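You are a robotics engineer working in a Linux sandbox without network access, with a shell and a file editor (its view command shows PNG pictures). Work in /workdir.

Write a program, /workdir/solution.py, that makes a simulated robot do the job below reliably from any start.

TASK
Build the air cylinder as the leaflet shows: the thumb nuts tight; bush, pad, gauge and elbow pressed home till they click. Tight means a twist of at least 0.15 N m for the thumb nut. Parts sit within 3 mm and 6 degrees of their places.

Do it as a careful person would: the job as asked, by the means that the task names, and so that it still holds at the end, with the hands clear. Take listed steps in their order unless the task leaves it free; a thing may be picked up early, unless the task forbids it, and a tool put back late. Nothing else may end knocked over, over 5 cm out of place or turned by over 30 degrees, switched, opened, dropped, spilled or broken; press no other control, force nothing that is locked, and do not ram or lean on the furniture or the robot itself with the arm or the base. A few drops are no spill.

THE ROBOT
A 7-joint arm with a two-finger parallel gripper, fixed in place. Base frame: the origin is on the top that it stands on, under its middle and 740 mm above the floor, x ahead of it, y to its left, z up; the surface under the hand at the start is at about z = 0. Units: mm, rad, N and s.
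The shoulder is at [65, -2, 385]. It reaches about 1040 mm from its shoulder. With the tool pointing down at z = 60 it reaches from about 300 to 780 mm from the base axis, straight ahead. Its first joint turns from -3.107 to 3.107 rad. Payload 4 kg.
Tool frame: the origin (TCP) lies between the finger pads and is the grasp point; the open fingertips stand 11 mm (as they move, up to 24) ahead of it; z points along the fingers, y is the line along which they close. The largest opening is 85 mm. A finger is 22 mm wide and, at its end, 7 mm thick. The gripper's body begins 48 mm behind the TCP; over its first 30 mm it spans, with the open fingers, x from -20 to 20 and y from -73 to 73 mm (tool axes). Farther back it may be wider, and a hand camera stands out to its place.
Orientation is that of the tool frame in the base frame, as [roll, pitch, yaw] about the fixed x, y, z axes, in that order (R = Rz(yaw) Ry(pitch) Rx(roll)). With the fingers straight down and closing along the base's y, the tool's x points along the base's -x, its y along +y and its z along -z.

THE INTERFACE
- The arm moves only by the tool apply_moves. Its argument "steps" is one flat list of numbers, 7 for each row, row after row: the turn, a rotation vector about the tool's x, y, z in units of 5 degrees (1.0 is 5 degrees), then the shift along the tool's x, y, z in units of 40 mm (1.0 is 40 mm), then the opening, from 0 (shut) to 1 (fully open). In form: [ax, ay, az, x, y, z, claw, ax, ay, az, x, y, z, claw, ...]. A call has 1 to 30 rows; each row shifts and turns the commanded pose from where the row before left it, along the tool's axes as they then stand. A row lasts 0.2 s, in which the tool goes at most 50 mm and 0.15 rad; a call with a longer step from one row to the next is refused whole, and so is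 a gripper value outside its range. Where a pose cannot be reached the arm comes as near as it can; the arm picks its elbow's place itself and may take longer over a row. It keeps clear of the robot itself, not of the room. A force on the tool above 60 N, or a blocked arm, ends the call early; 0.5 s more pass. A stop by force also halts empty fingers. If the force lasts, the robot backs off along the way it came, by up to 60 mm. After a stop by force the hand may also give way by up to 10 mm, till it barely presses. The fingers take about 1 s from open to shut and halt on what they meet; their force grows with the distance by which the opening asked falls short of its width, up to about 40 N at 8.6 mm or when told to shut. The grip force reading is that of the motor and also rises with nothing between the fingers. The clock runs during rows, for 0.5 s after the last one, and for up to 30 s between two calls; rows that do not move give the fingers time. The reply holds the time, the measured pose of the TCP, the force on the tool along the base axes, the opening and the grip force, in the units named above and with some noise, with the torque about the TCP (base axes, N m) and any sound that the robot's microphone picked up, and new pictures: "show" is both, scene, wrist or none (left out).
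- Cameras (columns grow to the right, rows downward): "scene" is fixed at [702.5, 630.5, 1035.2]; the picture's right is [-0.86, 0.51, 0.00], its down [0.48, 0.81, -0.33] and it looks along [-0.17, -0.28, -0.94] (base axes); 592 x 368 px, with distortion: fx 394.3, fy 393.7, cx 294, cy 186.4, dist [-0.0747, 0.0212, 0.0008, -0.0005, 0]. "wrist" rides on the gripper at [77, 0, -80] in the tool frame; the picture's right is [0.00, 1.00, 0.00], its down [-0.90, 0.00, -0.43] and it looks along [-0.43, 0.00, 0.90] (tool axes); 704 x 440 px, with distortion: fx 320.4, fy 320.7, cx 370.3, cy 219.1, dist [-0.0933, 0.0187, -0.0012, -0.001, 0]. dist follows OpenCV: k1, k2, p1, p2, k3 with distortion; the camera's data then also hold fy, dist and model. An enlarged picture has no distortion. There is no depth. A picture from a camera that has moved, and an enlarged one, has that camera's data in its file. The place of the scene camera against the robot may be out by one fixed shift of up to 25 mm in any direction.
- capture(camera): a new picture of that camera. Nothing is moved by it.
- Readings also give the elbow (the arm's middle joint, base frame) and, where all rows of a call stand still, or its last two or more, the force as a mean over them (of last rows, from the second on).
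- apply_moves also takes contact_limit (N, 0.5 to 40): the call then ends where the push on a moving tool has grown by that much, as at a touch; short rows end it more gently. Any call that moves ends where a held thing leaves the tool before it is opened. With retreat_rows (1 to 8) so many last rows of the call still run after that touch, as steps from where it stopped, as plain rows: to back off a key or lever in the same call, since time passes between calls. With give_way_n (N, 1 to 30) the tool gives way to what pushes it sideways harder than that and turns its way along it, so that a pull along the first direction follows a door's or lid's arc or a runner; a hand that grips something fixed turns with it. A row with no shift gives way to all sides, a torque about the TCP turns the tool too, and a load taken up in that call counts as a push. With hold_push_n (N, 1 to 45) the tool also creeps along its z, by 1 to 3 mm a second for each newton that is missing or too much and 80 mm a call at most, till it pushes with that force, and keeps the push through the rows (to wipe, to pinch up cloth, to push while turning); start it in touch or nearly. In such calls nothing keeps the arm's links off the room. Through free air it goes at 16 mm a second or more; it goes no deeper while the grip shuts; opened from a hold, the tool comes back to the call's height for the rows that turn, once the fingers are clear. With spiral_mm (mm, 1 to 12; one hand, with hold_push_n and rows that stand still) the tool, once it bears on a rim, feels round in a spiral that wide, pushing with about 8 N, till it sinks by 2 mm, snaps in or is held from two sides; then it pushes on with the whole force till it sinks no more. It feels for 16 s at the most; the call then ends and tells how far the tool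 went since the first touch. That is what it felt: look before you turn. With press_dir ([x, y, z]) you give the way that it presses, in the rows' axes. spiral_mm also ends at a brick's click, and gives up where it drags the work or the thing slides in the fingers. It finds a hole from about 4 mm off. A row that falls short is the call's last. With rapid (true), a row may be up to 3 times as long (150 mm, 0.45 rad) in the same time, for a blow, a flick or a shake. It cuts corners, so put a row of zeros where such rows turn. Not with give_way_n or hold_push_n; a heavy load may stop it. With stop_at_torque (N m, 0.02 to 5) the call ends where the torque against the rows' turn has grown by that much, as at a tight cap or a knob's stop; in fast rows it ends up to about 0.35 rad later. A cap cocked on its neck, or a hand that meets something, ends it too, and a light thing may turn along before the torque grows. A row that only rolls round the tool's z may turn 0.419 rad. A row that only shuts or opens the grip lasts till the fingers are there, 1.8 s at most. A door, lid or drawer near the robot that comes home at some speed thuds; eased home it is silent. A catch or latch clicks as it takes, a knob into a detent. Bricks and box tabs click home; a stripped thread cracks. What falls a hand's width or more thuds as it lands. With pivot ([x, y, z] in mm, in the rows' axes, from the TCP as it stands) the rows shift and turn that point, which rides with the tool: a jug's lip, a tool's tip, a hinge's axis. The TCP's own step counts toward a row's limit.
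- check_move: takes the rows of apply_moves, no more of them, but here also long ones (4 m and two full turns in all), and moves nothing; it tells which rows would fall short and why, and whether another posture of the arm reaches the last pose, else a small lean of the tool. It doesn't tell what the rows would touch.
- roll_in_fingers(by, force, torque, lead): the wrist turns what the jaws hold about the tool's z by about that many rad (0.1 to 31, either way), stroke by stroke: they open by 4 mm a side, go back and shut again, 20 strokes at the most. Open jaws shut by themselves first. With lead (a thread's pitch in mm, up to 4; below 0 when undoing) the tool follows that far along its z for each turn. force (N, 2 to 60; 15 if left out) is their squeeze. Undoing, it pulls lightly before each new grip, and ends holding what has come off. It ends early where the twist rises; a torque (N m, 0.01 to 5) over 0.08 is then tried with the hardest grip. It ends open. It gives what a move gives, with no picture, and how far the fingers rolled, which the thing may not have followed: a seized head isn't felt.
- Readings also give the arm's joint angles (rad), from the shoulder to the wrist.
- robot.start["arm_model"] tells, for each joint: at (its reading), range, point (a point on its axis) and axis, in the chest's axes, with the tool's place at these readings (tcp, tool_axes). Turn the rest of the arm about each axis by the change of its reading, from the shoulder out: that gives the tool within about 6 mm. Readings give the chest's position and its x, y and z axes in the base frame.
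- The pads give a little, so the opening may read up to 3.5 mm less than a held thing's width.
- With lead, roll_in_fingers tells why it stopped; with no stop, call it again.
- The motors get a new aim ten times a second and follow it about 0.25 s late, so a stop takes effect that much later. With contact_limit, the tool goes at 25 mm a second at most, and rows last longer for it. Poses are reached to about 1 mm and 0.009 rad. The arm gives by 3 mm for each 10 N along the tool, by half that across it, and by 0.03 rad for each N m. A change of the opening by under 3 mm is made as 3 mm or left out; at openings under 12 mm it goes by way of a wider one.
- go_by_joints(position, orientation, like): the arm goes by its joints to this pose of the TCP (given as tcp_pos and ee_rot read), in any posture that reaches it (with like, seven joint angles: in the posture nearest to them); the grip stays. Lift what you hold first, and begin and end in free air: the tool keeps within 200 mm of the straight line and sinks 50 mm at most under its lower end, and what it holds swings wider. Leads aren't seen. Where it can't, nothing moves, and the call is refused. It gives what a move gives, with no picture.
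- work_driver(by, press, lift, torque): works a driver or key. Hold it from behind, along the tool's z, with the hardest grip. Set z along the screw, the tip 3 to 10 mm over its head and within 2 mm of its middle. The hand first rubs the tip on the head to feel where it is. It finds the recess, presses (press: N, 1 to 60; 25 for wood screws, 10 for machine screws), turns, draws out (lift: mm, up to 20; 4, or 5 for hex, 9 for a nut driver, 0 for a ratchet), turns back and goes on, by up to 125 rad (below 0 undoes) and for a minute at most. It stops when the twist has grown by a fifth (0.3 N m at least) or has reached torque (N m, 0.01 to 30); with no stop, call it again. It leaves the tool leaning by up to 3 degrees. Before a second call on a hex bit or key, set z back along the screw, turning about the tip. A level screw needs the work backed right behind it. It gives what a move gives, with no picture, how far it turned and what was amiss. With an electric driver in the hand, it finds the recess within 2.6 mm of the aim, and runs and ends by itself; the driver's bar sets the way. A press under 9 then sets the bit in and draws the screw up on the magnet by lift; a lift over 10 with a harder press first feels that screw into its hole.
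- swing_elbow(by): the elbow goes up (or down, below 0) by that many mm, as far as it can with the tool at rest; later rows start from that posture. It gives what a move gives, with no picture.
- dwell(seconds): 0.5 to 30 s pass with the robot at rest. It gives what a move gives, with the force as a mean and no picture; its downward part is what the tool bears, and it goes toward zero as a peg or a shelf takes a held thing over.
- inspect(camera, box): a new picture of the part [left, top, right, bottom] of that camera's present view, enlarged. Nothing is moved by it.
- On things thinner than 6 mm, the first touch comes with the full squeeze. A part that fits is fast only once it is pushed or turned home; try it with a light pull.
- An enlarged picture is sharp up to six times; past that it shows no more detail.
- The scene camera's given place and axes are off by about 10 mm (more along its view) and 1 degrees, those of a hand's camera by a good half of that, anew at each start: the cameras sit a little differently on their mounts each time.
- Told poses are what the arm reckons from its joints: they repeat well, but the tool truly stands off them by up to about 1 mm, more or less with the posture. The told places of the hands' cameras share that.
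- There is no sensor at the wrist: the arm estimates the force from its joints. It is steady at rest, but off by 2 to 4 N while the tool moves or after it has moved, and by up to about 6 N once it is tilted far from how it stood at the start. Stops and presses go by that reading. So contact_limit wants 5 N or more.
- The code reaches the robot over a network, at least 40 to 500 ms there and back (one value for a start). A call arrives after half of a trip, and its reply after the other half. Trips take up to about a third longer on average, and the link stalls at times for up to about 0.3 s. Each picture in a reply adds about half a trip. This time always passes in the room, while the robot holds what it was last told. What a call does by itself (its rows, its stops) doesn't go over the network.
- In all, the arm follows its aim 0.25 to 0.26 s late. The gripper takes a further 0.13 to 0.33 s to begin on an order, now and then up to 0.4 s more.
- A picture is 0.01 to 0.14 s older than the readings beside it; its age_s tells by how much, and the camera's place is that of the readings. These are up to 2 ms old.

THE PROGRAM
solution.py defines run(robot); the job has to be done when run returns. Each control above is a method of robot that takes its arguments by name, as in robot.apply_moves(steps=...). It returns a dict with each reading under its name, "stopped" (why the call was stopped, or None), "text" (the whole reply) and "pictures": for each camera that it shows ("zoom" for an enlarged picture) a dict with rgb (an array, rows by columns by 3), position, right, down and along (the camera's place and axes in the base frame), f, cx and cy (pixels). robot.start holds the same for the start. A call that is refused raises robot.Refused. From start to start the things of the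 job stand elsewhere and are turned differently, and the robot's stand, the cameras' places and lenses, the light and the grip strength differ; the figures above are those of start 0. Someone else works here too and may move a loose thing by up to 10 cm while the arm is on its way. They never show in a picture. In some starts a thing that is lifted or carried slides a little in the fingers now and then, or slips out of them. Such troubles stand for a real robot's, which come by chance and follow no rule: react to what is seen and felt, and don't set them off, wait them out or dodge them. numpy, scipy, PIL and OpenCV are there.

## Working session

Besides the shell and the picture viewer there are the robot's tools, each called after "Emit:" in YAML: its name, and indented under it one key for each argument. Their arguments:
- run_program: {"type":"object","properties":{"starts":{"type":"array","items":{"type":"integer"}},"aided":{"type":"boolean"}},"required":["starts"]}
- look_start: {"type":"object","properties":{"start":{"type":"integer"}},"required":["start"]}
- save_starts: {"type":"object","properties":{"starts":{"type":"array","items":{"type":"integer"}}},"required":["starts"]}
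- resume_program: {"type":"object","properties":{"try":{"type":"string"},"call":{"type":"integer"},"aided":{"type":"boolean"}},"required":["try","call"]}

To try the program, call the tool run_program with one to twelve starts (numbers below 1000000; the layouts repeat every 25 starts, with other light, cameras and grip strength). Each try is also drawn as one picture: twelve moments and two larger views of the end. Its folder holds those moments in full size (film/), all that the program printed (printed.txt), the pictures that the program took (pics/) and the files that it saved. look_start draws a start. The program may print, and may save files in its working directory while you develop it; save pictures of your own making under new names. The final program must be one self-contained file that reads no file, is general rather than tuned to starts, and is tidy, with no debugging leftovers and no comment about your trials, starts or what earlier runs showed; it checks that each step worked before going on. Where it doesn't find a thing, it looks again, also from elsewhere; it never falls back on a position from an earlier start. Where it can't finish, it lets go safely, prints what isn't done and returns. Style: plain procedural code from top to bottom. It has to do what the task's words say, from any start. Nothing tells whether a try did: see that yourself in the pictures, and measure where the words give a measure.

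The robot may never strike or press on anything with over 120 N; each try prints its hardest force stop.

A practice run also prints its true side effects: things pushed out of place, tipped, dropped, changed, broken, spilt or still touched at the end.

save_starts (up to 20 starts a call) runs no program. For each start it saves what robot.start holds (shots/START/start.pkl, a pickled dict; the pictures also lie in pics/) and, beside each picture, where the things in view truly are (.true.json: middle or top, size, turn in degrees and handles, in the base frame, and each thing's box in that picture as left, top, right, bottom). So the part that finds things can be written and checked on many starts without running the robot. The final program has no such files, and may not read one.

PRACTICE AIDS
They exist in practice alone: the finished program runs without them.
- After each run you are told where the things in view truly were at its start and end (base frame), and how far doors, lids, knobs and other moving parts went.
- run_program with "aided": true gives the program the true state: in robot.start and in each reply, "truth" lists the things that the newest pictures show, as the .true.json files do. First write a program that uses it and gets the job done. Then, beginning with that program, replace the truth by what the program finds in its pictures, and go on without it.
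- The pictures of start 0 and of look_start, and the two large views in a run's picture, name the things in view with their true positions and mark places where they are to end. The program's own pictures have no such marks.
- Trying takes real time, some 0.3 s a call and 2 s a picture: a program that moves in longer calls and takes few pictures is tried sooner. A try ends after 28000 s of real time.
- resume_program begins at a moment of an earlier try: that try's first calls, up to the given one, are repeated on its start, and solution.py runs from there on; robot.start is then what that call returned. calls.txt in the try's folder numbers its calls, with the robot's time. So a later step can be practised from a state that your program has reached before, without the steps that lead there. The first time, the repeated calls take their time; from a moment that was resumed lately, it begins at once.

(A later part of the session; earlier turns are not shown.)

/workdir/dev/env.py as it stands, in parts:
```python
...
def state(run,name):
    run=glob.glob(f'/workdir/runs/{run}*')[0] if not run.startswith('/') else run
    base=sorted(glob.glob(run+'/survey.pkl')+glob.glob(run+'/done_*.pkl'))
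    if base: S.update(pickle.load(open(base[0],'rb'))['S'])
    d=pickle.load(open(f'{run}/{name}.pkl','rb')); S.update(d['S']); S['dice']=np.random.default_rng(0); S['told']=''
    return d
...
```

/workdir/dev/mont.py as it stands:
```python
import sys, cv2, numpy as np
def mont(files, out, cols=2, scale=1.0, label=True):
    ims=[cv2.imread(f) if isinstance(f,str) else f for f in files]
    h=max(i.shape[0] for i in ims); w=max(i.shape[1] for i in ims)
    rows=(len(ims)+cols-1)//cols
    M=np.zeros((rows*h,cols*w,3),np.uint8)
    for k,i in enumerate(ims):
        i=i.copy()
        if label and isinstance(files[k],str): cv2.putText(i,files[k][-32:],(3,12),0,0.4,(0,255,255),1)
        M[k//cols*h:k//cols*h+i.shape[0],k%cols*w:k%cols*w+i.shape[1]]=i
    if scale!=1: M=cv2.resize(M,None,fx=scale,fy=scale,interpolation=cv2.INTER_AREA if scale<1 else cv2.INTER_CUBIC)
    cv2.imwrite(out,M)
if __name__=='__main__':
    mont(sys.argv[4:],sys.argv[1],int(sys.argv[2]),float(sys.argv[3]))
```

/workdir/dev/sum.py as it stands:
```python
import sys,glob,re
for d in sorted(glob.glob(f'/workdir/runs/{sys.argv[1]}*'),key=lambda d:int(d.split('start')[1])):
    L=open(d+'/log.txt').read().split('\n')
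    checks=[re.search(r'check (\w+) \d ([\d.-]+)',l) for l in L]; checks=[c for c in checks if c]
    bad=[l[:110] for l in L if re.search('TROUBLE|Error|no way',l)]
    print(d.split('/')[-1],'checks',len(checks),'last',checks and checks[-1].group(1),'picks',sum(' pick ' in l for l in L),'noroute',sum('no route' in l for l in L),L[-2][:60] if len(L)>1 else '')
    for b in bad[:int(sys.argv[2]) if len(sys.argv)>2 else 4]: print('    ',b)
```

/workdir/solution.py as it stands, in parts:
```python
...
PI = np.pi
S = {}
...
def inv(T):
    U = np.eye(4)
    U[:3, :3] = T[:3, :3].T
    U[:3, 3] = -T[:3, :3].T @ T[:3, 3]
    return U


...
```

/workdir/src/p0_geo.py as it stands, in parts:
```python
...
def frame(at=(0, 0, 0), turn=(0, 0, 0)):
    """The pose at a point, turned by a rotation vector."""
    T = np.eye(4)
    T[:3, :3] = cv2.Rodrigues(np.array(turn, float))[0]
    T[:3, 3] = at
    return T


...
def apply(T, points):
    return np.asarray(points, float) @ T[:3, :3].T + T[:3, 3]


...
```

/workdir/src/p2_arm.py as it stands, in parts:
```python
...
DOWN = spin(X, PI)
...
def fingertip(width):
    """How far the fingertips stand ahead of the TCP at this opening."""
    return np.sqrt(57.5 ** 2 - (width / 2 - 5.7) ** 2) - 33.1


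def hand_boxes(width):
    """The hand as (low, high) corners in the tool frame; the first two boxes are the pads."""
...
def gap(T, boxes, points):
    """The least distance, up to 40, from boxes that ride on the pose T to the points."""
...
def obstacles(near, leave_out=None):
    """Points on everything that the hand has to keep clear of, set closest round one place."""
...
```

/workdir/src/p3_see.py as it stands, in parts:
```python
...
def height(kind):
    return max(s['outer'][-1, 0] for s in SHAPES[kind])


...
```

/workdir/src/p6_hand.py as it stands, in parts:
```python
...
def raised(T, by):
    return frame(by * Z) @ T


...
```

Emit:
run_program:
  starts: [0,1,2,4,8,9,10,15]
  aided: true

```text
start 0: the program ran to its end; ended at 1342 s after 514 calls; force stops 0; side effects: none; picture: runs/028_start0/film.png
truly, at the start (base frame, mm): clear barrel middle [521.0, 133.0, 35.0], turned -90.0 degrees; piston middle [798.0, 55.0, 66.0], turned -43.0 degrees; stop tube middle [876.0, 296.0, 10.0], turned 59.0 degrees; bumper ring middle [557.0, 364.0, 5.0], turned 72.0 degrees; return spring middle [696.0, 105.0, 31.0], turned -17.0 degrees; front cap middle [450.0, 405.0, 17.0], turned -122.0 degrees; thumb nut middle [532.0, 498.0, 11.0], turned -58.0 degrees; thumb nut middle [584.0, 414.0, 11.0], turned 93.0 degrees; thumb nut middle [382.0, 203.0, 20.0], turned -153.0 degrees; thumb nut middle [447.0, 147.0, 11.0], turned -96.0 degrees; guide bush middle [454.0, 207.0, 13.0], turned 7.0 degrees; rod pad middle [272.0, 97.0, 10.0], turned 77.0 degrees; small gauge middle [243.0, 315.0, 26.0], turned -80.0 degrees; port elbow middle [367.0, 111.0, 9.0], turned -49.0 degrees; nut board middle [308.0, 263.0, 11.0], turned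 180.0 degrees
truly, at the end (base frame, mm): clear barrel middle [530.0, 272.0, 65.0], turned -135.0 degrees; piston middle [530.0, 272.0, 102.0], turned 7.0 degrees; front cap middle [530.0, 273.0, 111.0], turned 180.0 degrees; thumb nut middle [532.0, 498.0, 11.0], turned -58.0 degrees; thumb nut middle [561.0, 304.0, 127.0], turned 137.0 degrees; thumb nut middle [499.0, 304.0, 130.0], turned -18.0 degrees; thumb nut middle [499.0, 242.0, 127.0], turned 87.0 degrees; guide bush middle [454.0, 207.0, 13.0], turned 7.0 degrees; rod pad middle [272.0, 97.0, 10.0], turned 77.0 degrees; small gauge middle [243.0, 315.0, 26.0], turned -80.0 degrees; port elbow middle [367.0, 111.0, 9.0], turned -49.0 degrees; nut board middle [308.0, 263.0, 11.0], turned -180.0 degrees; piston board middle [733.0, 222.0, 14.0], turned 172.0 degrees; air cylinder leaflet middle [524.0, -42.0, 133.0], turned -180.0 degrees
the nut does not run down
Stopped: the nut would not go into its place. Not done: nut, nut, bush, pad, gauge, elbow.

start 1: the program ran to its end; ended at 2709 s after 1109 calls; force stops 0; side effects: ac gauge on the floor; picture: runs/028_start1/film.png
truly, at the start (base frame, mm): clear barrel middle [399.0, 201.0, 39.0], turned 48.0 degrees; piston middle [353.0, 388.0, 66.0], turned 167.0 degrees; stop tube middle [0.0, 441.0, 10.0], turned 167.0 degrees; bumper ring middle [291.0, 392.0, 5.0], turned 119.0 degrees; return spring middle [222.0, 97.0, 22.0], turned -86.0 degrees; front cap middle [742.0, 283.0, 17.0], turned 76.0 degrees; thumb nut middle [644.0, 83.0, 11.0], turned -16.0 degrees; thumb nut middle [410.0, 386.0, 11.0], turned 82.0 degrees; thumb nut middle [362.0, 56.0, 11.0], turned 21.0 degrees; thumb nut middle [626.0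, 484.0, 11.0], turned -156.0 degrees; guide bush middle [280.0, 183.0, 13.0], turned 14.0 degrees; rod pad middle [543.0, 137.0, 10.0], turned 178.0 degrees; small gauge middle [565.0, 275.0, 26.0], turned 89.0 degrees; port elbow middle [491.0, 105.0, 19.0], turned -27.0 degrees; air cylinder leaflet middle [373.0, 594.0, 133.0], turned 0.0 degrees; piston board middle [148.0, 287.0, 14.0], turned 0.0 degrees
truly, at the end (base frame, mm): clear barrel middle [370.0, 277.0, 65.0], turned 46.0 degrees; piston middle [371.0, 277.0, 102.0], turned 154.0 degrees; stop tube middle [371.0, 277.0, 60.0], turned 56.0 degrees; bumper ring middle [371.0, 277.0, 75.0], turned 89.0 degrees; return spring middle [369.0, 278.0, 72.0], turned -96.0 degrees; front cap middle [370.0, 277.0, 111.0], turned 90.0 degrees; thumb nut middle [401.0, 246.0, 126.0], turned -68.0 degrees; thumb nut middle [339.0, 308.0, 126.0], turned -98.0 degrees; thumb nut middle [339.0, 246.0, 126.0], turned 143.0 degrees; thumb nut middle [401.0, 308.0, 126.0], turned 101.0 degrees; guide bush middle [370.0, 277.0, 125.0], turned -76.0 degrees; rod pad middle [371.0, 277.0, 168.0], turned -152.0 degrees; port elbow middle [491.0, 105.0, 19.0], turned -27.0 degrees; solenoid coil middle [-131.0, 379.0, 22.0], turned 0.0 degrees; solenoid coil middle [-59.0, 379.0, 22.0], turned 0.0 degrees; valve island leaflet middle [-335.0, 561.0, 133.0], turned 0.0 degrees
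the barrel slipped out of the fingers
the gauge slipped out of the fingers
Stopped: no gauge was found within reach. Not done: gauge, elbow.

start 2: the program ran to its end; ended at 323 s after 135 calls; force stops 0; side effects: none; picture: runs/028_start2/film.png
truly, at the start (base frame, mm): clear barrel middle [503.0, 32.0, 35.0], turned -96.0 degrees; piston middle [635.0, 248.0, 66.0], turned -49.0 degrees; stop tube middle [536.0, 270.0, 10.0], turned 8.0 degrees; bumper ring middle [464.0, 100.0, 5.0], turned -31.0 degrees; return spring middle [859.0, 243.0, 31.0], turned 125.0 degrees; front cap middle [210.0, -8.0, 18.0], turned -5.0 degrees; thumb nut middle [475.0, 209.0, 19.0], turned -41.0 degrees; thumb nut middle [372.0, 153.0, 20.0], turned -51.0 degrees; thumb nut middle [575.0, 318.0, 11.0], turned 101.0 degrees; thumb nut middle [604.0, 73.0, 11.0], turned -9.0 degrees; guide bush middle [867.0, 57.0, 13.0], turned 131.0 degrees; rod pad middle [235.0, 356.0, 10.0], turned -79.0 degrees; small gauge middle [465.0, 286.0, 17.0], turned 143.0 degrees; port elbow middle [308.0, 300.0, 9.0], turned 45.0 degrees
truly, at the end (base frame, mm): clear barrel middle [503.0, 32.0, 35.0], turned -96.0 degrees; piston middle [635.0, 248.0, 66.0], turned -49.0 degrees; stop tube middle [536.0, 270.0, 10.0], turned 8.0 degrees; bumper ring middle [464.0, 100.0, 5.0], turned -31.0 degrees; return spring middle [859.0, 243.0, 31.0], turned 125.0 degrees; front cap middle [210.0, -8.0, 18.0], turned -5.0 degrees; thumb nut middle [475.0, 209.0, 19.0], turned -41.0 degrees; thumb nut middle [372.0, 153.0, 20.0], turned -51.0 degrees; thumb nut middle [575.0, 318.0, 11.0], turned 101.0 degrees; thumb nut middle [604.0, 73.0, 11.0], turned -9.0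 degrees; guide bush middle [867.0, 57.0, 13.0], turned 131.0 degrees; rod pad middle [235.0, 356.0, 10.0], turned -79.0 degrees; small gauge middle [465.0, 286.0, 17.0], turned 143.0 degrees; port elbow middle [308.0, 300.0, 9.0], turned 45.0 degrees; solenoid coil middle [959.0, 71.0, 22.0], turned 180.0 degrees; solenoid coil middle [959.0, 133.0, 22.0], turned 180.0 degrees
Stopped: no barrel was found within reach. Not done: barrel, piston, tube, ring, spring, cap, nut, nut, nut, nut, bush, pad, gauge, elbow.

start 4: the program ran to its end; ended at 2554 s after 1342 calls; force stops 0; side effects: none; picture: runs/028_start4/film.png
truly, at the start (base frame, mm): clear barrel middle [407.0, 53.0, 35.0], turned -34.0 degrees; piston middle [256.0, 206.0, 75.0], turned 138.0 degrees; stop tube middle [218.0, 455.0, 10.0], turned -1.0 degrees; bumper ring middle [150.0, 448.0, 5.0], turned -165.0 degrees; return spring middle [439.0, 432.0, 22.0], turned -142.0 degrees; front cap middle [601.0, 12.0, 17.0], turned 80.0 degrees; thumb nut middle [481.0, 192.0, 11.0], turned 140.0 degrees; thumb nut middle [677.0, 280.0, 20.0], turned 70.0 degrees; thumb nut middle [517.0, 385.0, 11.0], turned -130.0 degrees; thumb nut middle [557.0, 106.0, 11.0], turned 106.0 degrees; guide bush middle [351.0, 322.0, 21.0], turned -37.0 degrees; rod pad middle [572.0, 433.0, 10.0], turned -156.0 degrees; small gauge middle [744.0, 343.0, 17.0], turned -63.0 degrees; port elbow middle [704.0, 213.0, 18.0], turned 68.0 degrees; piston board middle [198.0, 287.0, 14.0], turned 0.0 degrees; air cylinder leaflet middle [409.0, 589.0, 133.0], turned -1.0 degrees
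truly, at the end (base frame, mm): clear barrel middle [420.0, 276.0, 65.0], turned 39.0 degrees; piston middle [421.0, 276.0, 102.0], turned 128.0 degrees; stop tube middle [420.0, 276.0, 60.0], turned -109.0 degrees; bumper ring middle [421.0, 276.0, 75.0], turned 125.0 degrees; return spring middle [422.0, 276.0, 72.0], turned -28.0 degrees; front cap middle [420.0, 276.0, 111.0], turned 90.0 degrees; thumb nut middle [389.0, 246.0, 126.0], turned 174.0 degrees; thumb nut middle [389.0, 308.0, 126.0], turned 52.0 degrees; thumb nut middle [451.0, 308.0, 126.0], turned -153.0 degrees; thumb nut middle [451.0, 246.0, 126.0], turned 59.0 degrees; guide bush middle [420.0, 276.0, 125.0], turned -158.0 degrees; rod pad middle [421.0, 276.0, 168.0], turned -51.0 degrees; small gauge middle [547.0, -9.0, 18.0], turned 1.0 degrees; port elbow middle [704.0, 213.0, 18.0], turned 68.0 degrees; nut board middle [642.0, 287.0, 11.0], turned 0.0 degrees
the gauge slipped out of the fingers
the gauge does not go in
the gauge does not go in
the gauge does not go in
the gauge does not go in
the gauge does not go in
the gauge slipped out of the fingers
the gauge does not go in
the gauge does not go in
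Stopped: the gauge slipped out of the fingers. Not done: gauge, elbow.

start 8: the program ran to its end; ended at 1317 s after 578 calls; force stops 0; side effects: none; picture: runs/028_start8/film.png
truly, at the start (base frame, mm): clear barrel middle [491.0, -213.0, 39.0], turned 97.0 degrees; piston middle [621.0, -58.0, 66.0], turned 145.0 degrees; stop tube middle [484.0, 111.0, 10.0], turned -59.0 degrees; bumper ring middle [348.0, -142.0, 14.0], turned 128.0 degrees; return spring middle [421.0, -12.0, 31.0], turned -89.0 degrees; front cap middle [460.0, -381.0, 17.0], turned 55.0 degrees; thumb nut middle [939.0, -227.0, 11.0], turned 177.0 degrees; thumb nut middle [562.0, -401.0, 11.0], turned 90.0 degrees; thumb nut middle [664.0, -556.0, 11.0], turned 21.0 degrees; thumb nut middle [690.0, -74.0, 11.0], turned 143.0 degrees; guide bush middle [378.0, 77.0, 22.0], turned -86.0 degrees; rod pad middle [761.0, -127.0, 10.0], turned -67.0 degrees; small gauge middle [674.0, -173.0, 17.0], turned 115.0 degrees; port elbow middle [576.0, -294.0, 9.0], turned 116.0 degrees; air cylinder leaflet middle [780.0, 44.0, 133.0], turned -45.0 degrees; piston board middle [348.0, -46.0, 14.0], turned -56.0 degrees
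truly, at the end (base frame, mm): piston middle [564.0, -173.0, 102.0], turned 145.0 degrees; front cap middle [564.0, -173.0, 111.0], turned 44.0 degrees; thumb nut middle [323.0, -447.0, 11.0], turned 61.0 degrees; thumb nut middle [521.0, -170.0, 150.0], turned -102.0 degrees; thumb nut middle [664.0, -556.0, 11.0], turned 21.0 degrees; thumb nut middle [520.0, -172.0, 129.0], turned -72.0 degrees; guide bush middle [378.0, 77.0, 22.0], turned -86.0 degrees; rod pad middle [761.0, -127.0, 10.0], turned -67.0 degrees; small gauge middle [674.0, -173.0, 17.0], turned 115.0 degrees; port elbow middle [576.0, -294.0, 9.0], turned 116.0 degrees; piston board middle [348.0, -46.0, 14.0], turned -56.0 degrees; nut board middle [728.0, -322.0, 11.0], turned -45.0 degrees
the nut does not run down
the nut slipped out of the fingers
the nut does not run down
Stopped: the nut would not go into its place. Not done: nut, nut, nut, nut, bush, pad, gauge, elbow.

start 9: the program ran to its end; ended at 1432 s after 531 calls; force stops 0; side effects: none; picture: runs/028_start9/film.png
truly, at the start (base frame, mm): clear barrel middle [606.0, -7.0, 35.0], turned 53.0 degrees; piston middle [474.0, 74.0, 66.0], turned -21.0 degrees; stop tube middle [300.0, 20.0, 19.0], turned -98.0 degrees; bumper ring middle [510.0, -287.0, 5.0], turned 177.0 degrees; return spring middle [439.0, -194.0, 22.0], turned -1.0 degrees; front cap middle [912.0, -233.0, 18.0], turned -12.0 degrees; thumb nut middle [716.0, -511.0, 11.0], turned -30.0 degrees; thumb nut middle [465.0, -245.0, 11.0], turned -159.0 degrees; thumb nut middle [607.0, -93.0, 11.0], turned -16.0 degrees; thumb nut middle [649.0, -220.0, 19.0], turned 117.0 degrees; guide bush middle [330.0, 66.0, 22.0],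 turned -21.0 degrees; rod pad middle [673.0, -288.0, 19.0], turned -138.0 degrees; small gauge middle [688.0, -172.0, 17.0], turned -163.0 degrees; port elbow middle [573.0, -444.0, 19.0], turned -143.0 degrees; piston board middle [332.0, -55.0, 14.0], turned -33.0 degrees
truly, at the end (base frame, mm): piston middle [564.0, -172.0, 102.0], turned -48.0 degrees; front cap middle [564.0, -172.0, 111.0], turned 45.0 degrees; thumb nut middle [564.0, -128.0, 130.0], turned -167.0 degrees; thumb nut middle [564.0, -216.0, 127.0], turned 39.0 degrees; thumb nut middle [520.0, -172.0, 127.0], turned 0.0 degrees; thumb nut middle [607.0, -172.0, 127.0], turned -135.0 degrees; guide bush middle [330.0, 66.0, 22.0], turned -21.0 degrees; rod pad middle [673.0, -288.0, 19.0], turned -138.0 degrees; small gauge middle [688.0, -172.0, 17.0], turned -163.0 degrees; port elbow middle [573.0, -444.0, 19.0], turned -143.0 degrees; bronze silencer middle [178.0, 100.0, 29.0], turned -45.0 degrees; green coil cap middle [184.0, 177.0, 16.0], turned -45.0 degrees; blue coil cap middle [219.0, 141.0, 16.0], turned -45.0 degrees; solenoid coil middle [238.0, 211.0, 22.0], turned -45.0 degrees; bronze silencer middle [214.0, 65.0, 29.0], turned -45.0 degrees; yellow coil cap middle [143.0, 136.0, 16.0], turned -45.0 degrees
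the nut does not run down
the nut slipped out of the fingers
Stopped: no nut was found within reach. Not done: nut, bush, pad, gauge, elbow.

start 10: the program ran to its end; ended at 2148 s after 1086 calls; force stops 0; side effects: none; picture: runs/028_start10/film.png
truly, at the start (base frame, mm): clear barrel middle [39.0, 400.0, 40.0], turned -125.0 degrees; piston middle [285.0, 400.0, 66.0], turned 137.0 degrees; stop tube middle [213.0, 58.0, 10.0], turned -109.0 degrees; bumper ring middle [160.0, 224.0, 14.0], turned 155.0 degrees; return spring middle [297.0, 171.0, 22.0], turned -135.0 degrees; front cap middle [453.0, 133.0, 17.0], turned 93.0 degrees; thumb nut middle [357.0, 400.0, 11.0], turned 66.0 degrees; thumb nut middle [547.0, 477.0, 11.0], turned 53.0 degrees; thumb nut middle [357.0, 353.0, 11.0], turned 21.0 degrees; thumb nut middle [342.0, 193.0, 11.0], turned 87.0 degrees; guide bush middle [157.0, 384.0, 22.0], turned 128.0 degrees; rod pad middle [607.0, 217.0, 19.0], turned -91.0 degrees; small gauge middle [429.0, 402.0, 17.0], turned -150.0 degrees; port elbow middle [302.0, 242.0, 17.0], turned 82.0 degrees; piston board middle [141.0, 293.0, 14.0], turned -1.0 degrees; air cylinder leaflet middle [296.0, 577.0, 133.0], turned 5.0 degrees
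truly, at the end (base frame, mm): clear barrel middle [370.0, 277.0, 65.0], turned 99.0 degrees; piston middle [371.0, 277.0, 102.0], turned 170.0 degrees; stop tube middle [371.0, 277.0, 60.0], turned 148.0 degrees; bumper ring middle [370.0, 277.0, 75.0], turned 78.0 degrees; return spring middle [371.0, 277.0, 72.0], turned -102.0 degrees; front cap middle [371.0, 277.0, 111.0], turned 90.0 degrees; thumb nut middle [401.0, 308.0, 126.0], turned 66.0 degrees; thumb nut middle [401.0, 246.0, 126.0], turned -21.0 degrees; thumb nut middle [339.0, 246.0, 127.0], turned -24.0 degrees; thumb nut middle [339.0, 308.0, 127.0], turned 53.0 degrees; guide bush middle [371.0, 277.0, 125.0], turned -20.0 degrees; rod pad middle [371.0, 277.0, 168.0], turned -61.0 degrees; small gauge middle [294.0, 277.0, 38.0], turned -26.0 degrees; port elbow middle [553.0, -23.0, 9.0], turned -44.0 degrees; piston board middle [141.0, 293.0, 14.0], turned -1.0 degrees; air cylinder leaflet middle [296.0, 577.0, 133.0], turned 5.0 degrees
Stopped: the gauge would not go into its place. Not done: gauge, elbow.

start 15: the program ran to its end; ended at 2018 s after 877 calls; force stops 0; side effects: none; picture: runs/028_start15/film.png
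truly, at the start (base frame, mm): clear barrel middle [820.0, -40.0, 35.0], turned 69.0 degrees; piston middle [573.0, 42.0, 66.0], turned 19.0 degrees; stop tube middle [639.0, 0.0, 10.0], turned -2.0 degrees; bumper ring middle [462.0, 290.0, 5.0], turned -56.0 degrees; return spring middle [698.0, 104.0, 31.0], turned 156.0 degrees; front cap middle [446.0, 64.0, 17.0], turned -180.0 degrees; thumb nut middle [399.0, 272.0, 11.0], turned -179.0 degrees; thumb nut middle [604.0, 334.0, 11.0], turned 171.0 degrees; thumb nut middle [620.0, 264.0, 11.0], turned 86.0 degrees; thumb nut middle [424.0, 182.0, 11.0], turned 36.0 degrees; guide bush middle [690.0, 335.0, 13.0], turned 65.0 degrees; rod pad middle [388.0, 405.0, 10.0], turned -125.0 degrees; small gauge middle [526.0, 110.0, 17.0], turned -15.0 degrees; port elbow middle [215.0, -1.0, 17.0], turned 69.0 degrees; air cylinder leaflet middle [530.0, -133.0, 133.0], turned 180.0 degrees; nut board middle [305.0, 101.0, 11.0], turned 180.0 degrees
truly, at the end (base frame, mm): clear barrel middle [530.0, 173.0, 65.0], turned 171.0 degrees; piston middle [531.0, 173.0, 102.0], turned 33.0 degrees; front cap middle [530.0, 173.0, 111.0], turned 179.0 degrees; thumb nut middle [499.0, 204.0, 126.0], turned 44.0 degrees; thumb nut middle [561.0, 142.0, 127.0], turned 160.0 degrees; thumb nut middle [499.0, 142.0, 126.0], turned 49.0 degrees; thumb nut middle [561.0, 204.0, 126.0], turned -137.0 degrees; guide bush middle [530.0, 173.0, 125.0], turned 36.0 degrees; rod pad middle [451.0, 328.0, 10.0], turned -136.0 degrees; small gauge middle [526.0, 110.0, 17.0], turned -15.0 degrees; port elbow middle [215.0, -1.0, 17.0], turned 69.0 degrees; nut board middle [305.0, 101.0, 11.0], turned 180.0 degrees
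the spring slipped out of the fingers
the nut slipped out of the fingers
the pad slipped out of the fingers
Stopped: the pad would not go into its place. Not done: pad, gauge, elbow.
```

```bash
cd /workdir; python3 dev/sum.py 028; echo; grep -v "no route" runs/028_start2/log.txt | grep -v "stock\|view\|room" | cut -c1-170 | head -20
```

```text
028_start0 checks 10 last nut picks 19 noroute 1 [514 1342s] end real 1450.75 cpu 68.13
     [393 1114s] TROUBLE the nut does not run down
         raise LookupError(f'the {kind} would not go into its place')
     LookupError: the nut would not go into its place
028_start1 checks 13 last pad picks 21 noroute 55 [1109 2708s] end real 3338.10 cpu 130.79
     [86 263s] TROUBLE the barrel slipped out of the fingers
     [1008 2410s] TROUBLE the gauge slipped out of the fingers
         raise LookupError(f'no {kind} was found within reach')
     LookupError: no gauge was found within reach
028_start2 checks 0 last [] picks 0 noroute 9 [135 322s] end real 414.08 cpu 80.53
         raise LookupError(f'no {kind} was found within reach')
     LookupError: no barrel was found within reach
028_start4 checks 14 last pad picks 23 noroute 9 [1342 2554s] end real 3110.06 cpu 120.65
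     [787 1676s] TROUBLE the gauge slipped out of the fingers
     [909 1905s] TROUBLE the gauge does not go in
     [981 2009s] TROUBLE the gauge does not go in
     [1051 2111s] TROUBLE the gauge does not go in
028_start8 checks 6 last cap picks 16 noroute 14 [578 1317s] end real 1436.06 cpu 94.11
     [253 622s] TROUBLE the nut does not run down
     [268 649s] TROUBLE the nut slipped out of the fingers
     [310 732s] TROUBLE the nut does not run down
         raise LookupError(f'the {kind} would not go into its place')
028_start9 checks 11 last nut picks 11 noroute 5 [531 1431s] end real 1617.40 cpu 93.47
     [423 1167s] TROUBLE the nut does not run down
     [438 1195s] TROUBLE the nut slipped out of the fingers
         raise LookupError(f'no {kind} was found within reach')
     LookupError: no nut was found within reach
028_start10 checks 13 last pad picks 26 noroute 19 [1086 2148s] end real 2826.59 cpu 117.97
         raise LookupError(f'the {kind} would not go into its place')
     LookupError: the gauge would not go into its place
028_start15 checks 12 last bush picks 14 noroute 18 [877 2017s] end real 2601.78 cpu 144.37
     [171 391s] TROUBLE the spring slipped out of the fingers
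     [245 530s] TROUBLE the nut slipped out of the fingers
     [812 1827s] TROUBLE the pad slipped out of the fingers
     [829 1866s] no way to [432.6 392.7  52.9]

[3 6s] fixture [526.9 166.5   3.6] 0.80
[3 6s] white 86.96 133.18
[5 16s]   < go_by_joints None q [ 0.5  0.4 -0.1  1.4  0.   1.3 -0. ] F [-0.7  0.  -0.1] | 
[21 54s] ports 0.83 0.18
[57 144s] locate barrel 140.00 [0.95, 0.88]
[61 152s] locate barrel 340 [0.83, 0.76, 0.67, 0.6]
[74 177s]   < apply_moves None q [ 1.4  0.6 -1.3  2.   0.9  1.6 -2.3] F [ 0.6  1.3 -0.7] | out of reach, approached as far as the arm can: row 12 (row 12: the arm would m
[79 188s]   < go_by_joints None q [ 0.5  0.4  0.   1.4 -0.   1.3 -2.9] F [-0.3  0.5 -1.4] | 
[135 322s] Traceback (most recent call last):
  File "solution.py", line 1745, in run
    fit_part(kind, seat_of(kind, ORDER[:done].count(kind)))
    ~~~~~~~~^^^^^^^^^^^^^^^^^^^^^^^^^^^^^^^^^^^^^^^^^^^^^^^
  File "solution.py", line 1704, in fit_part
    thing, move = next_move(kind, seat)
                  ~~~~~~~~~^^^^^^^^^^^^
  File "solution.py", line 1679, in next_move
    raise LookupError(f'no {kind} was found within reach')
LookupError: no barrel was found within reach

[135 322s] end real 414.08 cpu 80.53
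```

```bash
cd /workdir; f=runs/028_start0/log.txt; n=$(grep -n TROUBLE $f | head -1 | cut -d: -f1); sed -n "$((n-12)),$((n+14))p" $f | cut -c1-190; echo; f=runs/028_start9/log.txt; n=$(grep -n TROUBLE $f | head -1 | cut -d: -f1); sed -n "$((n-12)),$((n+3))p" $f | cut -c1-190
```

```text
[375 1008s] lowered to 122.56 of 116 off [ 0.3 -0.7] F [-0.5  1.1 -0.7]
[383 1026s] stroke 3.37 [498.5 304.8 156.1] 22.10 [-3.7  2.2 -1.8] [ 1.2  1.   1.1  1.5 -1.   1.1 -0.9]
[384 1033s] stroke 3.37 [498.  305.9 155. ] 21.10 [-6.6  4.4 -1.3] [ 1.1  0.9  0.9  1.5 -0.8  1.  -1.1]
[385 1042s] stroke 3.37 [498.  306.1 154.9] 21.10 [-8.   7.9 -1.5] [ 1.1  1.   0.9  1.5 -0.8  1.1 -1. ]
[386 1051s] stroke 3.37 [498.9 304.2 154.8] 21.10 [-6.9  8.6 -1.1] [ 1.1  1.   0.9  1.5 -0.9  1.1 -1. ]
[387 1061s] stroke 3.37 [499.9 302.9 153.1] 21.10 [-6.3  8.5 -0.3] [ 1.1  1.   0.9  1.5 -0.8  1.  -1. ]
[388 1069s] stroke 3.37 [498.3 305.4 153.6] 21.10 [-7.2 10.9 -0.5] [ 1.1  0.9  0.9  1.5 -0.8  1.  -1. ]
[389 1079s] stroke 3.37 [499.7 302.9 152.4] 21.10 [-7.9 11.1 -1.1] [ 1.1  1.   0.9  1.5 -0.8  1.1 -1. ]
[390 1088s] stroke 3.37 [499.5 303.3 152.4] 21.10 [-7.6 10.1 -1.6] [ 1.1  0.9  0.8  1.5 -0.8  1.  -1.1]
[391 1097s] stroke 3.37 [498.2 305.5 150.4] 21.10 [-6.8 13.7 -0.2] [ 1.1  1.   0.9  1.5 -0.8  1.1 -1. ]
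[392 1105s] stroke 3.37 [493.6 313.  152.6] 21.60 [-14.   25.   -1.2] [ 1.1  0.9  0.8  1.5 -0.8  1.  -1. ]
[393 1114s] stroke 3.37 [510.7 284.5 153.2] 18.80 [-0.8  1.5 -1.3] [ 1.1  0.9  0.9  1.5 -0.8  1.  -1. ]
[393 1114s] TROUBLE the nut does not run down
[400 1127s] locate nut 91.00 [1.78]
[400 1127s]   at [499.2 304.2 119.4] tilt 0.43 low 119.43 moved [-0.3  0.7  3.5]
[400 1127s] plan seat 2.02 [0, 0]
[403 1132s] pick nut agree 0.90 merit 0.73 shift [-0.3  0.1  0.2] open 36.20
[406 1138s] gripped 22.10 of 22.20 off [0.3 0.2 0.1] 40.00
[414 1153s] locate nut 91.00 [1.59]
[414 1153s]   at [499.3 304.1 119.7] tilt 0.27 low 119.72 moved [ 0.1 -0.  -0.2]
[414 1153s] plan seat 2.03 [0, 0]
[416 1157s] pick nut agree 0.89 merit 0.75 shift [-0.2  0.3  0.1] open 36.20
[419 1163s] gripped 22.10 of 22.20 off [-0.1  0.3  0.3] 39.40
[427 1178s] locate nut 91.00 [1.59]
[427 1178s]   at [499.2 304.  119.5] tilt 0.28 low 119.49 moved [-0.3 -0.3 -0.7]
[427 1178s] plan seat 2.02 [0, 0]
[429 1181s] pick nut agree 0.91 merit 0.76 shift [-0.1  0.4  0.1] open 36.20

[404 1084s] load nut 0.91 0.93 shift [-1.6  0.2  1.4] turn [ 0.1 -0.2 -0. ] w 22.10
[404 1084s] drift [-0.1  0.1 -0. ] 0.68
[405 1086s] lined [0.3 0.2 0.3] F [ 0.1  0.1 -1.4]
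[406 1088s] lowered to 121.39 of 116 off [ 0.6 -0.5] F [ 0.5 -1.  -0.2]
[416 1108s] stroke 3.37 [ 563.6 -127.8  155.7] 21.30 [2.  0.9 0.4] [ 0.3  0.9  0.9  1.6 -0.8  1.  -0.7]
[417 1116s] stroke 3.37 [ 563.4 -127.6  155.3] 22.10 [ 3.9  2.  -1. ] [ 0.3  0.9  0.9  1.6 -0.8  1.  -0.7]
[418 1125s] stroke 3.37 [ 563.5 -127.2  155.1] 21.60 [4.9 1.6 1.1] [ 0.3  1.   1.   1.6 -0.9  1.1 -0.6]
[419 1133s] stroke 3.37 [ 563.5 -126.3  154.4] 21.60 [ 4.6  3.9 -0.2] [ 0.2  0.9  0.9  1.6 -0.8  1.  -0.7]
[420 1142s] stroke 3.37 [ 563.7 -125.1  154.4] 21.30 [ 3.5  8.1 -0.9] [ 0.3  1.   0.9  1.6 -0.9  1.1 -0.6]
[421 1150s] stroke 3.37 [ 563.6 -124.8  152.7] 21.30 [ 7.6 13.7  0.2] [ 0.2  0.9  0.9  1.6 -0.8  1.  -0.7]
[422 1159s] stroke 3.37 [ 563.5 -117.3  151.3] 22.10 [ 4.  26.1 -0.6] [ 0.3  0.9  0.9  1.6 -0.8  1.  -0.7]
[423 1167s] stroke 3.37 [ 557.9 -149.5  153.8] 18.80 [ 0.6 -1.2  0.2] [ 0.2  0.9  0.8  1.6 -0.7  1.  -0.7]
[423 1167s] TROUBLE the nut does not run down
[430 1179s] locate nut 91.00 [1.7, 0.57, 0.56, 0.16]
[430 1179s]   at [ 562.9 -127.7  119.4] tilt 0.34 low 119.39 moved [-0.   0.6  1.8]
[430 1179s] plan seat 2.02 [0, 0]
```

```bash
cd /workdir; f=runs/028_start10/log.txt; n=$(grep -n "locate gauge" $f | head -1 | cut -d: -f1); sed -n "$((n-12)),$((n+42))p" $f | grep -v "no route" | cut -c1-200
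```

```text
[833 1741s] lowered to 165.13 of 158 off [0.4 0.6] F [-0.2  0.3  1.1]
[837 1744s] load pad 0.79 0.79 shift [-0. -0. -0.] turn [-0.1 -0.2  0. ] w 31.60
[837 1744s] drift [ 0.6  0.2 -0.4] 0.67
[840 1748s] lined [ 0.2 -0.2  0.6] F [ 0.3 -0.2 -0.7]
[841 1749s] lowered to 165.36 of 158 off [ 0.6 -0. ] F [0.2 0.7 0.2]
[845 1752s] load pad 0.81 0.81 shift [-0. -0.  0.] turn [-0.1 -0.   0. ] w 31.60
[845 1752s] drift [ 0.5  0.2 -0.4] 0.67
[848 1756s] lined [ 0.  -0.5 -0.7] F [-0.8  1.1  0. ]
[849 1758s] lowered to 164.83 of 158 off [0.  0.4] F [-0.1 -0.2  0.3]
[856 1766s] touch [ 0.3  0.6 -5.6] [-0.6  0.6  1.4] room 18.95
[857 1770s] pressed [ 1.4  1.3 -7.2] tcp_pos: [372.4, 278.0, 201.7] mean force: [-6.18, -5.48, 37.57] torque: [-0.6, 0.25, -0.01] grip_width: 0.0 finger_force: 18.9 heard: snap
[863 1779s] check pad 2 1.55 [0.5 0.3 0.1] [ 0.  -0.   1.1]
[867 1784s] locate gauge 104.00 [1.92, 1.87]
[867 1784s]   at [429.6 401.5   1.1] tilt 0.07 low 1.14 moved [ 0.9 -0.   0. ]
[867 1784s] plan seat 1.43 [15, 15]
[869 1788s] pick gauge agree 0.86 merit 0.83 shift [-0.2 -0.1 -0.7] open 50
[872 1793s] gripped 35.60 of 36 off [ 0.2  0.1 -0.1] 28.80
[880 1806s] load gauge 0.76 0.76 shift [-0.5  0.3  0.2] turn [0.  0.1 0. ] w 35.20
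[880 1806s] drift [ 0.2  0.3 -0.9] 0.63
[883 1810s] lined [ 0.2  0.1 -0.1] F [-0.9  1.1 -1.1]
[884 1812s] lowered to 22.46 of 19 off [0.  0.2] F [-0.1  0.1  1. ]
[891 1823s] locate gauge 104.00 [1.78]
[891 1823s]   at [294.2 276.6  22.1] tilt 0.40 low 22.14 moved [-0.4 -0.4  0.3]
[891 1823s] plan seat 1.40 [15, 15]
[893 1831s] pick gauge agree 0.77 merit 0.74 shift [-0.   0.2 -0.3] open 50
[896 1836s] gripped 35.60 of 36 off [ 0.1 -0.2 -0.2] 28.70
[903 1843s] load gauge 0.75 0.76 shift [-0.7  0.1  0.9] turn [-0.2 -0.3  0.1] w 35.60
[903 1843s] drift [ 0.2  0.2 -0.8] 0.64
[906 1846s] lined [ 0.6  0.1 -0.4] F [ 0.1 -0.8 -0.2]
[907 1848s] lowered to 21.85 of 19 off [0.4 0.1] F [ 0.2 -0.7  0.1]
[914 1860s] locate gauge 104.00 [1.81, 1.34, 1.1]
[914 1860s]   at [294.4 276.6  22.1] tilt 0.57 low 22.14 moved [-0.3 -0.2  0.7]
[914 1860s] plan seat 1.40 [15, 15]
[916 1868s] pick gauge agree 0.78 merit 0.77 shift [ 0.3  0.5 -0.4] open 50
[919 1872s] gripped 35.60 of 36 off [-0.1 -0.1 -0.1] 29.50
[924 1877s] load gauge 0.76 0.76 shift [-0.1  0.2  0.6] turn [ 0.  -0.5 -0. ] w 35.60
[924 1877s] drift [ 0.4  0.4 -0.7] 0.63
[927 1880s] lined [ 0.2 -0.2  0.2] F [-1.   0.  -0.6]
[928 1882s] lowered to 21.83 of 19 off [0.5 0.3] F [ 0.8 -1.7  2.4]
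[935 1894s] locate gauge 104.00 [1.79, 1.43]
[935 1894s]   at [294.3 276.9  21.8] tilt 0.13 low 21.82 moved [-0.8 -0.4  0.3]
[935 1894s] plan seat 1.41 [15, 15]
[937 1901s] pick gauge agree 0.77 merit 0.72 shift [ 0.1  0.4 -0.3] open 50
[940 1906s] gripped 35.60 of 36 off [-0.3 -0.6  0.1] 28.50
[945 1911s] load gauge 0.73 0.74 shift [-0.8  0.2  0.6] turn [-0.1 -0.1  0. ] w 35.60
[945 1911s] drift [-0.   0.3 -0.9] 0.65
[948 1915s] lined [-0.5 -0.3  0.1] F [ 0.3  1.4 -1. ]
[949 1916s] lowered to 30.64 of 19 off [-1.1 -0.3] F [-1.4  1.3  0.8]
[953 1919s] load gauge 0.78 0.76 shift [ 0.1  0.  -0.1] turn [-0.1  0.3  0. ] w 35.60
[953 1919s] drift [ 0.2  0.3 -0.8] 0.64
[954 1921s] lined [-0.1 -0.2  0.1] F [-0.7  0.7  0.1]
[955 1922s] lowered to 22.08 of 19 off [ 1.  -0.2] F [-0.3 -0.4  1.4]
[962 1934s] locate gauge 104.00 [1.82, 1.1]
[962 1934s]   at [294.1 276.9  22.2] tilt 0.09 low 22.25 moved [-1.  -0.   0.6]
[962 1934s] plan seat 1.40 [15, 15]
```

```bash
cd /workdir; f=runs/028_start4/log.txt; n=$(grep -n "locate gauge" $f | head -1 | cut -d: -f1); sed -n "$((n)),$((n+48))p" $f | grep -v "no route" | cut -c1-160
```

```text
[777 1645s] locate gauge 104.00 [1.92, 1.92]
[777 1645s]   at [743.9 342.2   0.5] tilt 0.19 low 0.54 moved [-0.  -0.   0.3]
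[777 1645s] plan seat 1.67 [15, 15]
[780 1654s] pick gauge agree 0.86 merit 0.85 shift [ 0.   0.1 -0.6] open 50
[783 1660s] gripped 36.00 of 36 off [-0.6 -0.3 -0.7] 43.90
[786 1672s]   < apply_moves stopped in row 30: the held thing left the tool; the commanded pose is now the measured one q [ 1.   0.5  0.8  1.5 -0.3  1.4  0.3] F
[787 1676s] TROUBLE the gauge slipped out of the fingers
[794 1689s] locate gauge 104.00 [-0.28]
[798 1698s] locate gauge 340 [0.91, -0.33]
[825 1755s]   < apply_moves None q [ 1.3  0.7 -1.6  2.   0.9  1.6 -2.9] F [ 1.2 -0.1  2.4] | out of reach, approached as far as the arm can: row 8 (row 8: the a
[827 1764s]   < go_by_joints None q [ 0.5  0.4  0.1  1.4 -0.   1.3 -2.9] F [ 0.3 -0.6  2.8] | 
[830 1773s] stock gauge 1.52 [400.8 135.8  16.6] 179.33
[830 1773s] stock elbow 1.32 [700.3 208.6  17.5] 85.68
[836 1791s] locate gauge 104.00 [1.6, 1.58]
[836 1791s]   at [400.8 136.1  33.5] tilt 179.72 low -0.50 moved [-0.1  0.2 -0.1]
[836 1791s] plan bench 3.45 [45, 45]
[838 1797s] pick gauge agree 0.76 merit 0.67 shift [-0.8  0.4  0.1] open 50
[841 1802s] gripped 36.00 of 36 off [ 0.3 -0.5 -0.3] 43.60
[845 1811s] load gauge 0.77 0.76 shift [ 0.9 -0.6 -0.9] turn [ 0.1 -2.2 -0.1] w 36.00
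[856 1829s] locate gauge 104.00 [1.37, 1.33, 0.96, 0.83]
[856 1829s]   at [543.9  32.1  17.8] tilt 91.54 low -0.93 moved [ 0.7 -1.1 -0.5]
[856 1829s] plan seat 2.98 [47, 45]
[858 1836s] pick gauge agree 0.68 merit 0.47 shift [0.5 0.1 0. ] open 50
[861 1842s] gripped 35.70 of 36 off [ 0.2 -0.6 -0.5] 43.00
[868 1859s] load gauge 0.67 0.67 shift [ 1.9 -0.5 -0.7] turn [ 0.1  0.9 -0.1] w 35.70
[868 1859s] drift [0.  0.1 0.2] 0.67
[871 1864s] lined [-1.1 -0.3 -0.1] F [ 2.  -2.9  6. ]
[872 1865s] lowered to 30.06 of 19 off [-1.  0.] F [-0.9 -2.6  5.2]
[875 1867s] load gauge 0.65 0.66 shift [ 0. -0. -0.] turn [ 0.  -0.2 -0. ] w 35.70
[875 1867s] drift [0.1 0.2 0.3] 0.66
[878 1871s] lined [ 0.2  0.6 -0. ] F [-1.1 -4.8  3.9]
[879 1872s] lowered to 30.35 of 19 off [-0.3 -0.2] F [ 1.3 -3.7  3.7]
[883 1876s] load gauge 0.64 0.65 shift [-0.1 -0.   0.1] turn [-0.1  0.1  0.1] w 35.70
[883 1876s] drift [0.  0.2 0.2] 0.65
[885 1879s] lined [-0.2  0.2  0.3] F [ 0.1 -1.9  5.1]
[886 1880s] lowered to 30.89 of 19 off [ 1.  -0.6] F [-1.2 -2.9  7.2]
[889 1882s] load gauge 0.65 0.64 shift [ 0.1  0.  -0.1] turn [ 0.   0.1 -0. ] w 35.70
[889 1882s] drift [-0.   0.2  0. ] 0.65
[890 1884s] lined [ 0.1 -0.1  0.1] F [ 0.8 -4.8  4.1]
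[891 1885s] lowered to 31.02 of 19 off [-0.5 -0.3] F [-0.5 -4.6  5.7]
```

```bash
cd /workdir; for k in 1 4 15; do f=runs/028_start$k/log.txt; grep -n -B3 "left the tool" $f | grep -v "no route" | cut -c1-60,125-230 | grep -v "^--" | awk 'NR%4!=1'; done; head -3 runs/028_start1/calls.txt | cut -c1-300
```

```text
68-[80 248s] pick barrel agree 0.72 merit 0.54 shift [-0.4 -
69-[83 255s] gripped 54.00 of 54 off [0.5 0.1 0.1] 33.90
70:[85 259s]   < apply_moves stopped in row 4: the held thin0.1  0.8 -0.7  1.9  0.8  0.8  0.1] F [ 0.3 -1.  -0.4] | joints allow a turn about the tool's z of: [4.887,
366-[887 2154s] touch [ 0.2  0.5 -0.3] [-0.6 -0.2  1.5] room
367-[888 2157s] pressed [ 0.6  0.4 -1.3] tcp_pos: [371.1, 27 -0.06] grip_width: 12.8 finger_force: 0.5 heard: snap
368:[890 2161s]   < apply_moves stopped in row 4: the held t [ 0.9  0.6  0.3  1.9 -0.2  0.7  0. ] F [-0.1 -0.7  0.7] | joints allow a turn about the tool's z of: [3.8
414-[1001 2395s] pick gauge agree 0.78 merit 0.77 shift [ 0.
415-[1004 2401s] gripped 35.60 of 36 off [-0.3 -0.  -0.3] 35
416:[1007 2406s]   < apply_moves stopped in row 1: the held q [ 1.   0.6 -0.2  2.2  1.   0.4  0.8] F [-0.7 -0.3  1.7] | joints allow a turn about the tool's z of: [6.
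322-[783 1660s] gripped 36.00 of 36 off [-0.6 -0.3 -0.7] 43.
324:[786 1672s]   < apply_moves stopped in row 30: the held q [ 1.   0.5  0.8  1.5 -0.3  1.4  0.3] F [-0.4 -1.2  0.9] | joints allow a turn about the tool's z of: [4.
523-[1193 2332s] plan seat 2.94 [45, 45]
525-[1198 2342s] gripped 35.10 of 36 off [ 0.3 -0.4 -0.4] 44
526:[1201 2347s]   < apply_moves stopped in row 4: the held q [-0.5  0.8 -0.1  1.4 -0.6  1.3  2.3] F [-3.  -0.7 -1.9] | joints allow a turn about the tool's z of: [5.
594-[1338 2539s] lined [ 0.3 -0.   0.4] F [ 1.1 -1.6  2.2]
596-[1339 2541s] TROUBLE the gauge does not go in
597:[1341 2550s]   < apply_moves stopped in row 10: the held q [-0.5  1.  -0.1  1.4 -0.7  1.2  2.5] F [-3.3 -1.3  1. ] | joints allow a turn about the tool's z of: [5
83-[166 380s] pick spring agree 0.82 merit 0.83 shift [-0.1 
84-[169 385s] gripped 32.50 of 32.60 off [ 0.6 -0.1  0.1] 34
85:[170 387s]   < apply_moves stopped in row 3: the held thi-0.   1.2 -0.5  1.   0.5  1.1 -0.2] F [-1.5 -0.2 -1. ] | joints allow a turn about the tool's z of: [3.491
115-[239 518s] pick nut agree 0.87 merit 0.81 shift [-0.3  0
116-[242 523s] gripped 21.70 of 22.20 off [ 0.8 -0.2  0.1] 3
117:[244 526s]   < apply_moves stopped in row 4: the held th[-0.2  1.1 -1.   2.   1.2  0.9  1.3] F [ 0.5 -0.3 -0.3] | joints allow a turn about the tool's z of: [6.28
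328-[805 1811s] pick pad agree 0.71 merit 0.85 shift [ 0.2 -
329-[808 1817s] gripped 31.60 of 32 off [-0.2 -0.3 -0.7] 33.
330:[811 1823s]   < apply_moves stopped in row 9: the held t [ 0.2  0.7 -0.5  1.5  0.3  1.  -0.4] F [-0.2 -0.6 -0.2] | joints allow a turn about the tool's z of: [3.8
1 1.0 s apply_moves
2 6.3 s apply_moves
3 6.9 s inspect
```

```bash
cd /workdir; f=runs/028_start15/log.txt; n=$(grep -n "TROUBLE the pad" $f | head -1 | cut -d: -f1); sed -n "$((n)),$((n+30))p" $f | grep -v "no route" | cut -c1-160 | head -12; f=runs/028_start8/log.txt; n=$(grep -n TROUBLE $f | head -1 | cut -d: -f1); sed -n "$((n-16)),$((n+3))p" $f | cut -c1-150
```

```text
[812 1827s] TROUBLE the pad slipped out of the fingers
[819 1841s] locate pad 90.00 [-0.18]
[823 1849s] locate pad 340 [1.47, -0.12]
[823 1849s]   at [449.  328.7  19.4] tilt 178.54 low -0.61 moved [-52.7  82.5  -0.8]
[827 1858s] locate pad 90.00 [1.66, 1.62]
[827 1858s]   at [450.1 328.7  20.2] tilt 179.06 low 0.21 moved [1.1 0.  0.8]
[827 1858s] plan bench 4.18 [60, 30]
[829 1866s]   < go_by_joints None q [ 0.5  0.4 -0.1  1.4  0.   1.3 -0. ] F [ 0.4 -0.8  1.9] | 
[829 1866s] no way to [432.6 392.7  52.9]
[833 1877s] locate pad 90.00 [1.62, 1.59]
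[833 1877s]   at [450.  328.7  20. ] tilt 179.58 low -0.02 moved [-0.  -0.1 -0.2]
[833 1877s] plan bench 4.20 [60, 30]
[231 514s] load nut 0.91 0.91 shift [-1.2 -0.2  1.5] turn [ 0.2 -0.7 -0.1] w 21.60
[231 514s] drift [-0.4 -0.5 -0.4] 0.81
[232 516s] lined [0.2 0.2 0. ] F [-1.2 -0.8 -3.2]
[233 518s] lowered to 121.33 of 116 off [-0.2  1.4] F [ 0.2 -0.3 -1.4]
[243 539s] stroke 3.37 [ 519.9 -172.5  154.6] 21.20 [ 0.8 -2.7 -1.2] [ 0.2  0.9  0.9  1.7 -0.8  1.  -1.1]
[244 547s] stroke 3.37 [ 520.1 -172.1  155.1] 21.20 [ 0.6 -3.5 -1.3] [ 0.2  0.9  0.9  1.7 -0.8  1.  -1. ]
[245 555s] stroke 3.37 [ 520.3 -171.7  155.2] 21.20 [ 5.7 -3.  -0.9] [ 0.2  0.9  0.9  1.7 -0.9  1.  -1. ]
[246 564s] stroke 3.37 [ 520.5 -171.   154.4] 21.20 [ 6.5 -3.2 -0.5] [ 0.2  0.9  0.9  1.7 -0.8  1.  -1. ]
[247 572s] stroke 3.37 [ 520.8 -170.6  153.5] 21.20 [ 8.5 -2.  -0.9] [ 0.2  0.9  0.9  1.7 -0.8  1.  -1. ]
[248 581s] stroke 3.37 [ 520.3 -171.3  152.9] 21.20 [11.  -2.5 -1.5] [ 0.1  0.9  0.8  1.7 -0.7  0.9 -1.1]
[249 589s] stroke 3.37 [ 520.7 -170.8  153.1] 21.20 [15.  -2.3 -0.6] [ 0.1  0.9  0.8  1.7 -0.8  0.9 -1.1]
[250 598s] stroke 3.37 [ 521.3 -169.5  152. ] 21.20 [19.3 -0.6 -0.5] [ 0.1  0.9  0.8  1.7 -0.8  0.9 -1.1]
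[251 606s] stroke 3.37 [ 520.6 -171.   152.3] 21.20 [19.6  0.5 -0.8] [ 0.2  0.9  0.9  1.7 -0.8  1.  -1. ]
[252 614s] stroke 3.37 [ 520.1 -172.1  150.9] 21.20 [21.2 -0.1 -2. ] [ 0.1  0.8  0.8  1.7 -0.7  0.9 -1.1]
[253 622s]   < apply_moves stopped in row 19: the held thing left the tool; the commanded pose is now the measured one q [-0.3  0.7  0.1  1.7 -0.1  0.
[253 622s] stroke 3.37 [ 506.5 -161.1  148.5] 16.30 [-0.7  1.2 -0.6] [-0.3  0.7  0.1  1.7 -0.1  0.7 -0.3]
[253 622s] TROUBLE the nut does not run down
[260 633s] locate nut 91.00 [1.73]
[260 633s]   at [ 519.8 -172.5  118.9] tilt 0.27 low 118.91 moved [ 0.6 -1.   3.3]
[260 633s] plan seat 1.88 [0, 0]
```

```bash
cd /workdir; ls runs/028_start10/in_gauge* | head -2; cat > dev/k4.py <<'E'
exec(open('/workdir/dev/env.py').read())
d=state('028_start10',os.path.basename(sorted(glob.glob('runs/028_start10/in_gauge8*'))[0])[:-4])
thing=next(t for t in S['things'] if t['kind']=='gauge'); opening=0
top = apply(thing['pose'], Z * height(thing['kind'])); print(top)
points, boxes = obstacles(top, thing), hand_boxes(opening)
for yaw in (0,PI/12,PI-PI/12,PI):
    T=frame(top + fingertip(opening) * Z, Z * yaw) @ DOWN
    print(yaw,[round(float(min(gap(raised(T, rise), b[None], points) for rise in (-5, 10, 30))),1) for b in boxes])
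print([(t['kind'],t['fitted'],apply(inv(S['fixture']),t['pose'][:3,3]).round()) for t in S['things']])
E
python3 dev/k4.py
```

```text
runs/028_start10/in_gauge1001.pkl
runs/028_start10/in_gauge1021.pkl
[294.54 277.09  55.84]
0 [20.5, 20.5, 26.5, 26.5, 21.8, 22.0, 20.5, 20.9, 14.0, 14.4, 14.0, 21.8, 40.0, -14.6, 36.6, 40.0]
0.2617993877991494 [20.5, 20.5, 24.7, 26.5, 17.1, 22.7, 12.8, 22.7, 4.3, 18.3, 4.3, 19.1, 40.0, -11.0, 36.6, 39.7]
2.8797932657906435 [20.5, 20.5, 24.7, 26.5, 17.0, 22.7, 13.2, 22.7, 4.7, 18.3, 4.8, 19.3, 2.2, 40.0, 40.0, 39.8]
3.141592653589793 [20.5, 20.5, 26.5, 26.5, 22.0, 21.8, 20.9, 20.5, 14.4, 14.0, 14.0, 21.8, 3.8, 40.0, 40.0, 40.0]
[('fixture', True, array([ 0., -0.,  0.])), ('tube', True, array([ 0., -0., 50.])), ('cap', True, array([ 0., -0., 94.])), ('nut', True, array([ 30., -31., 116.])), ('ring', True, array([ 0., -0., 70.])), ('nut', True, array([-31., -31., 116.])), ('nut', True, array([ 31.,  31., 116.])), ('nut', True, array([-30.,  31., 116.])), ('gauge', False, array([-76.,   0.,  22.])), ('spring', True, array([ 0., -0., 50.])), ('bush', True, array([  0.,  -0., 112.])), ('piston', True, array([ 0., -0., 36.])), ('barrel', True, array([ 0., -0., 30.])), ('pad', True, array([  0.,  -0., 158.])), ('elbow', False, array([ 177., -285.,   10.]))]
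```

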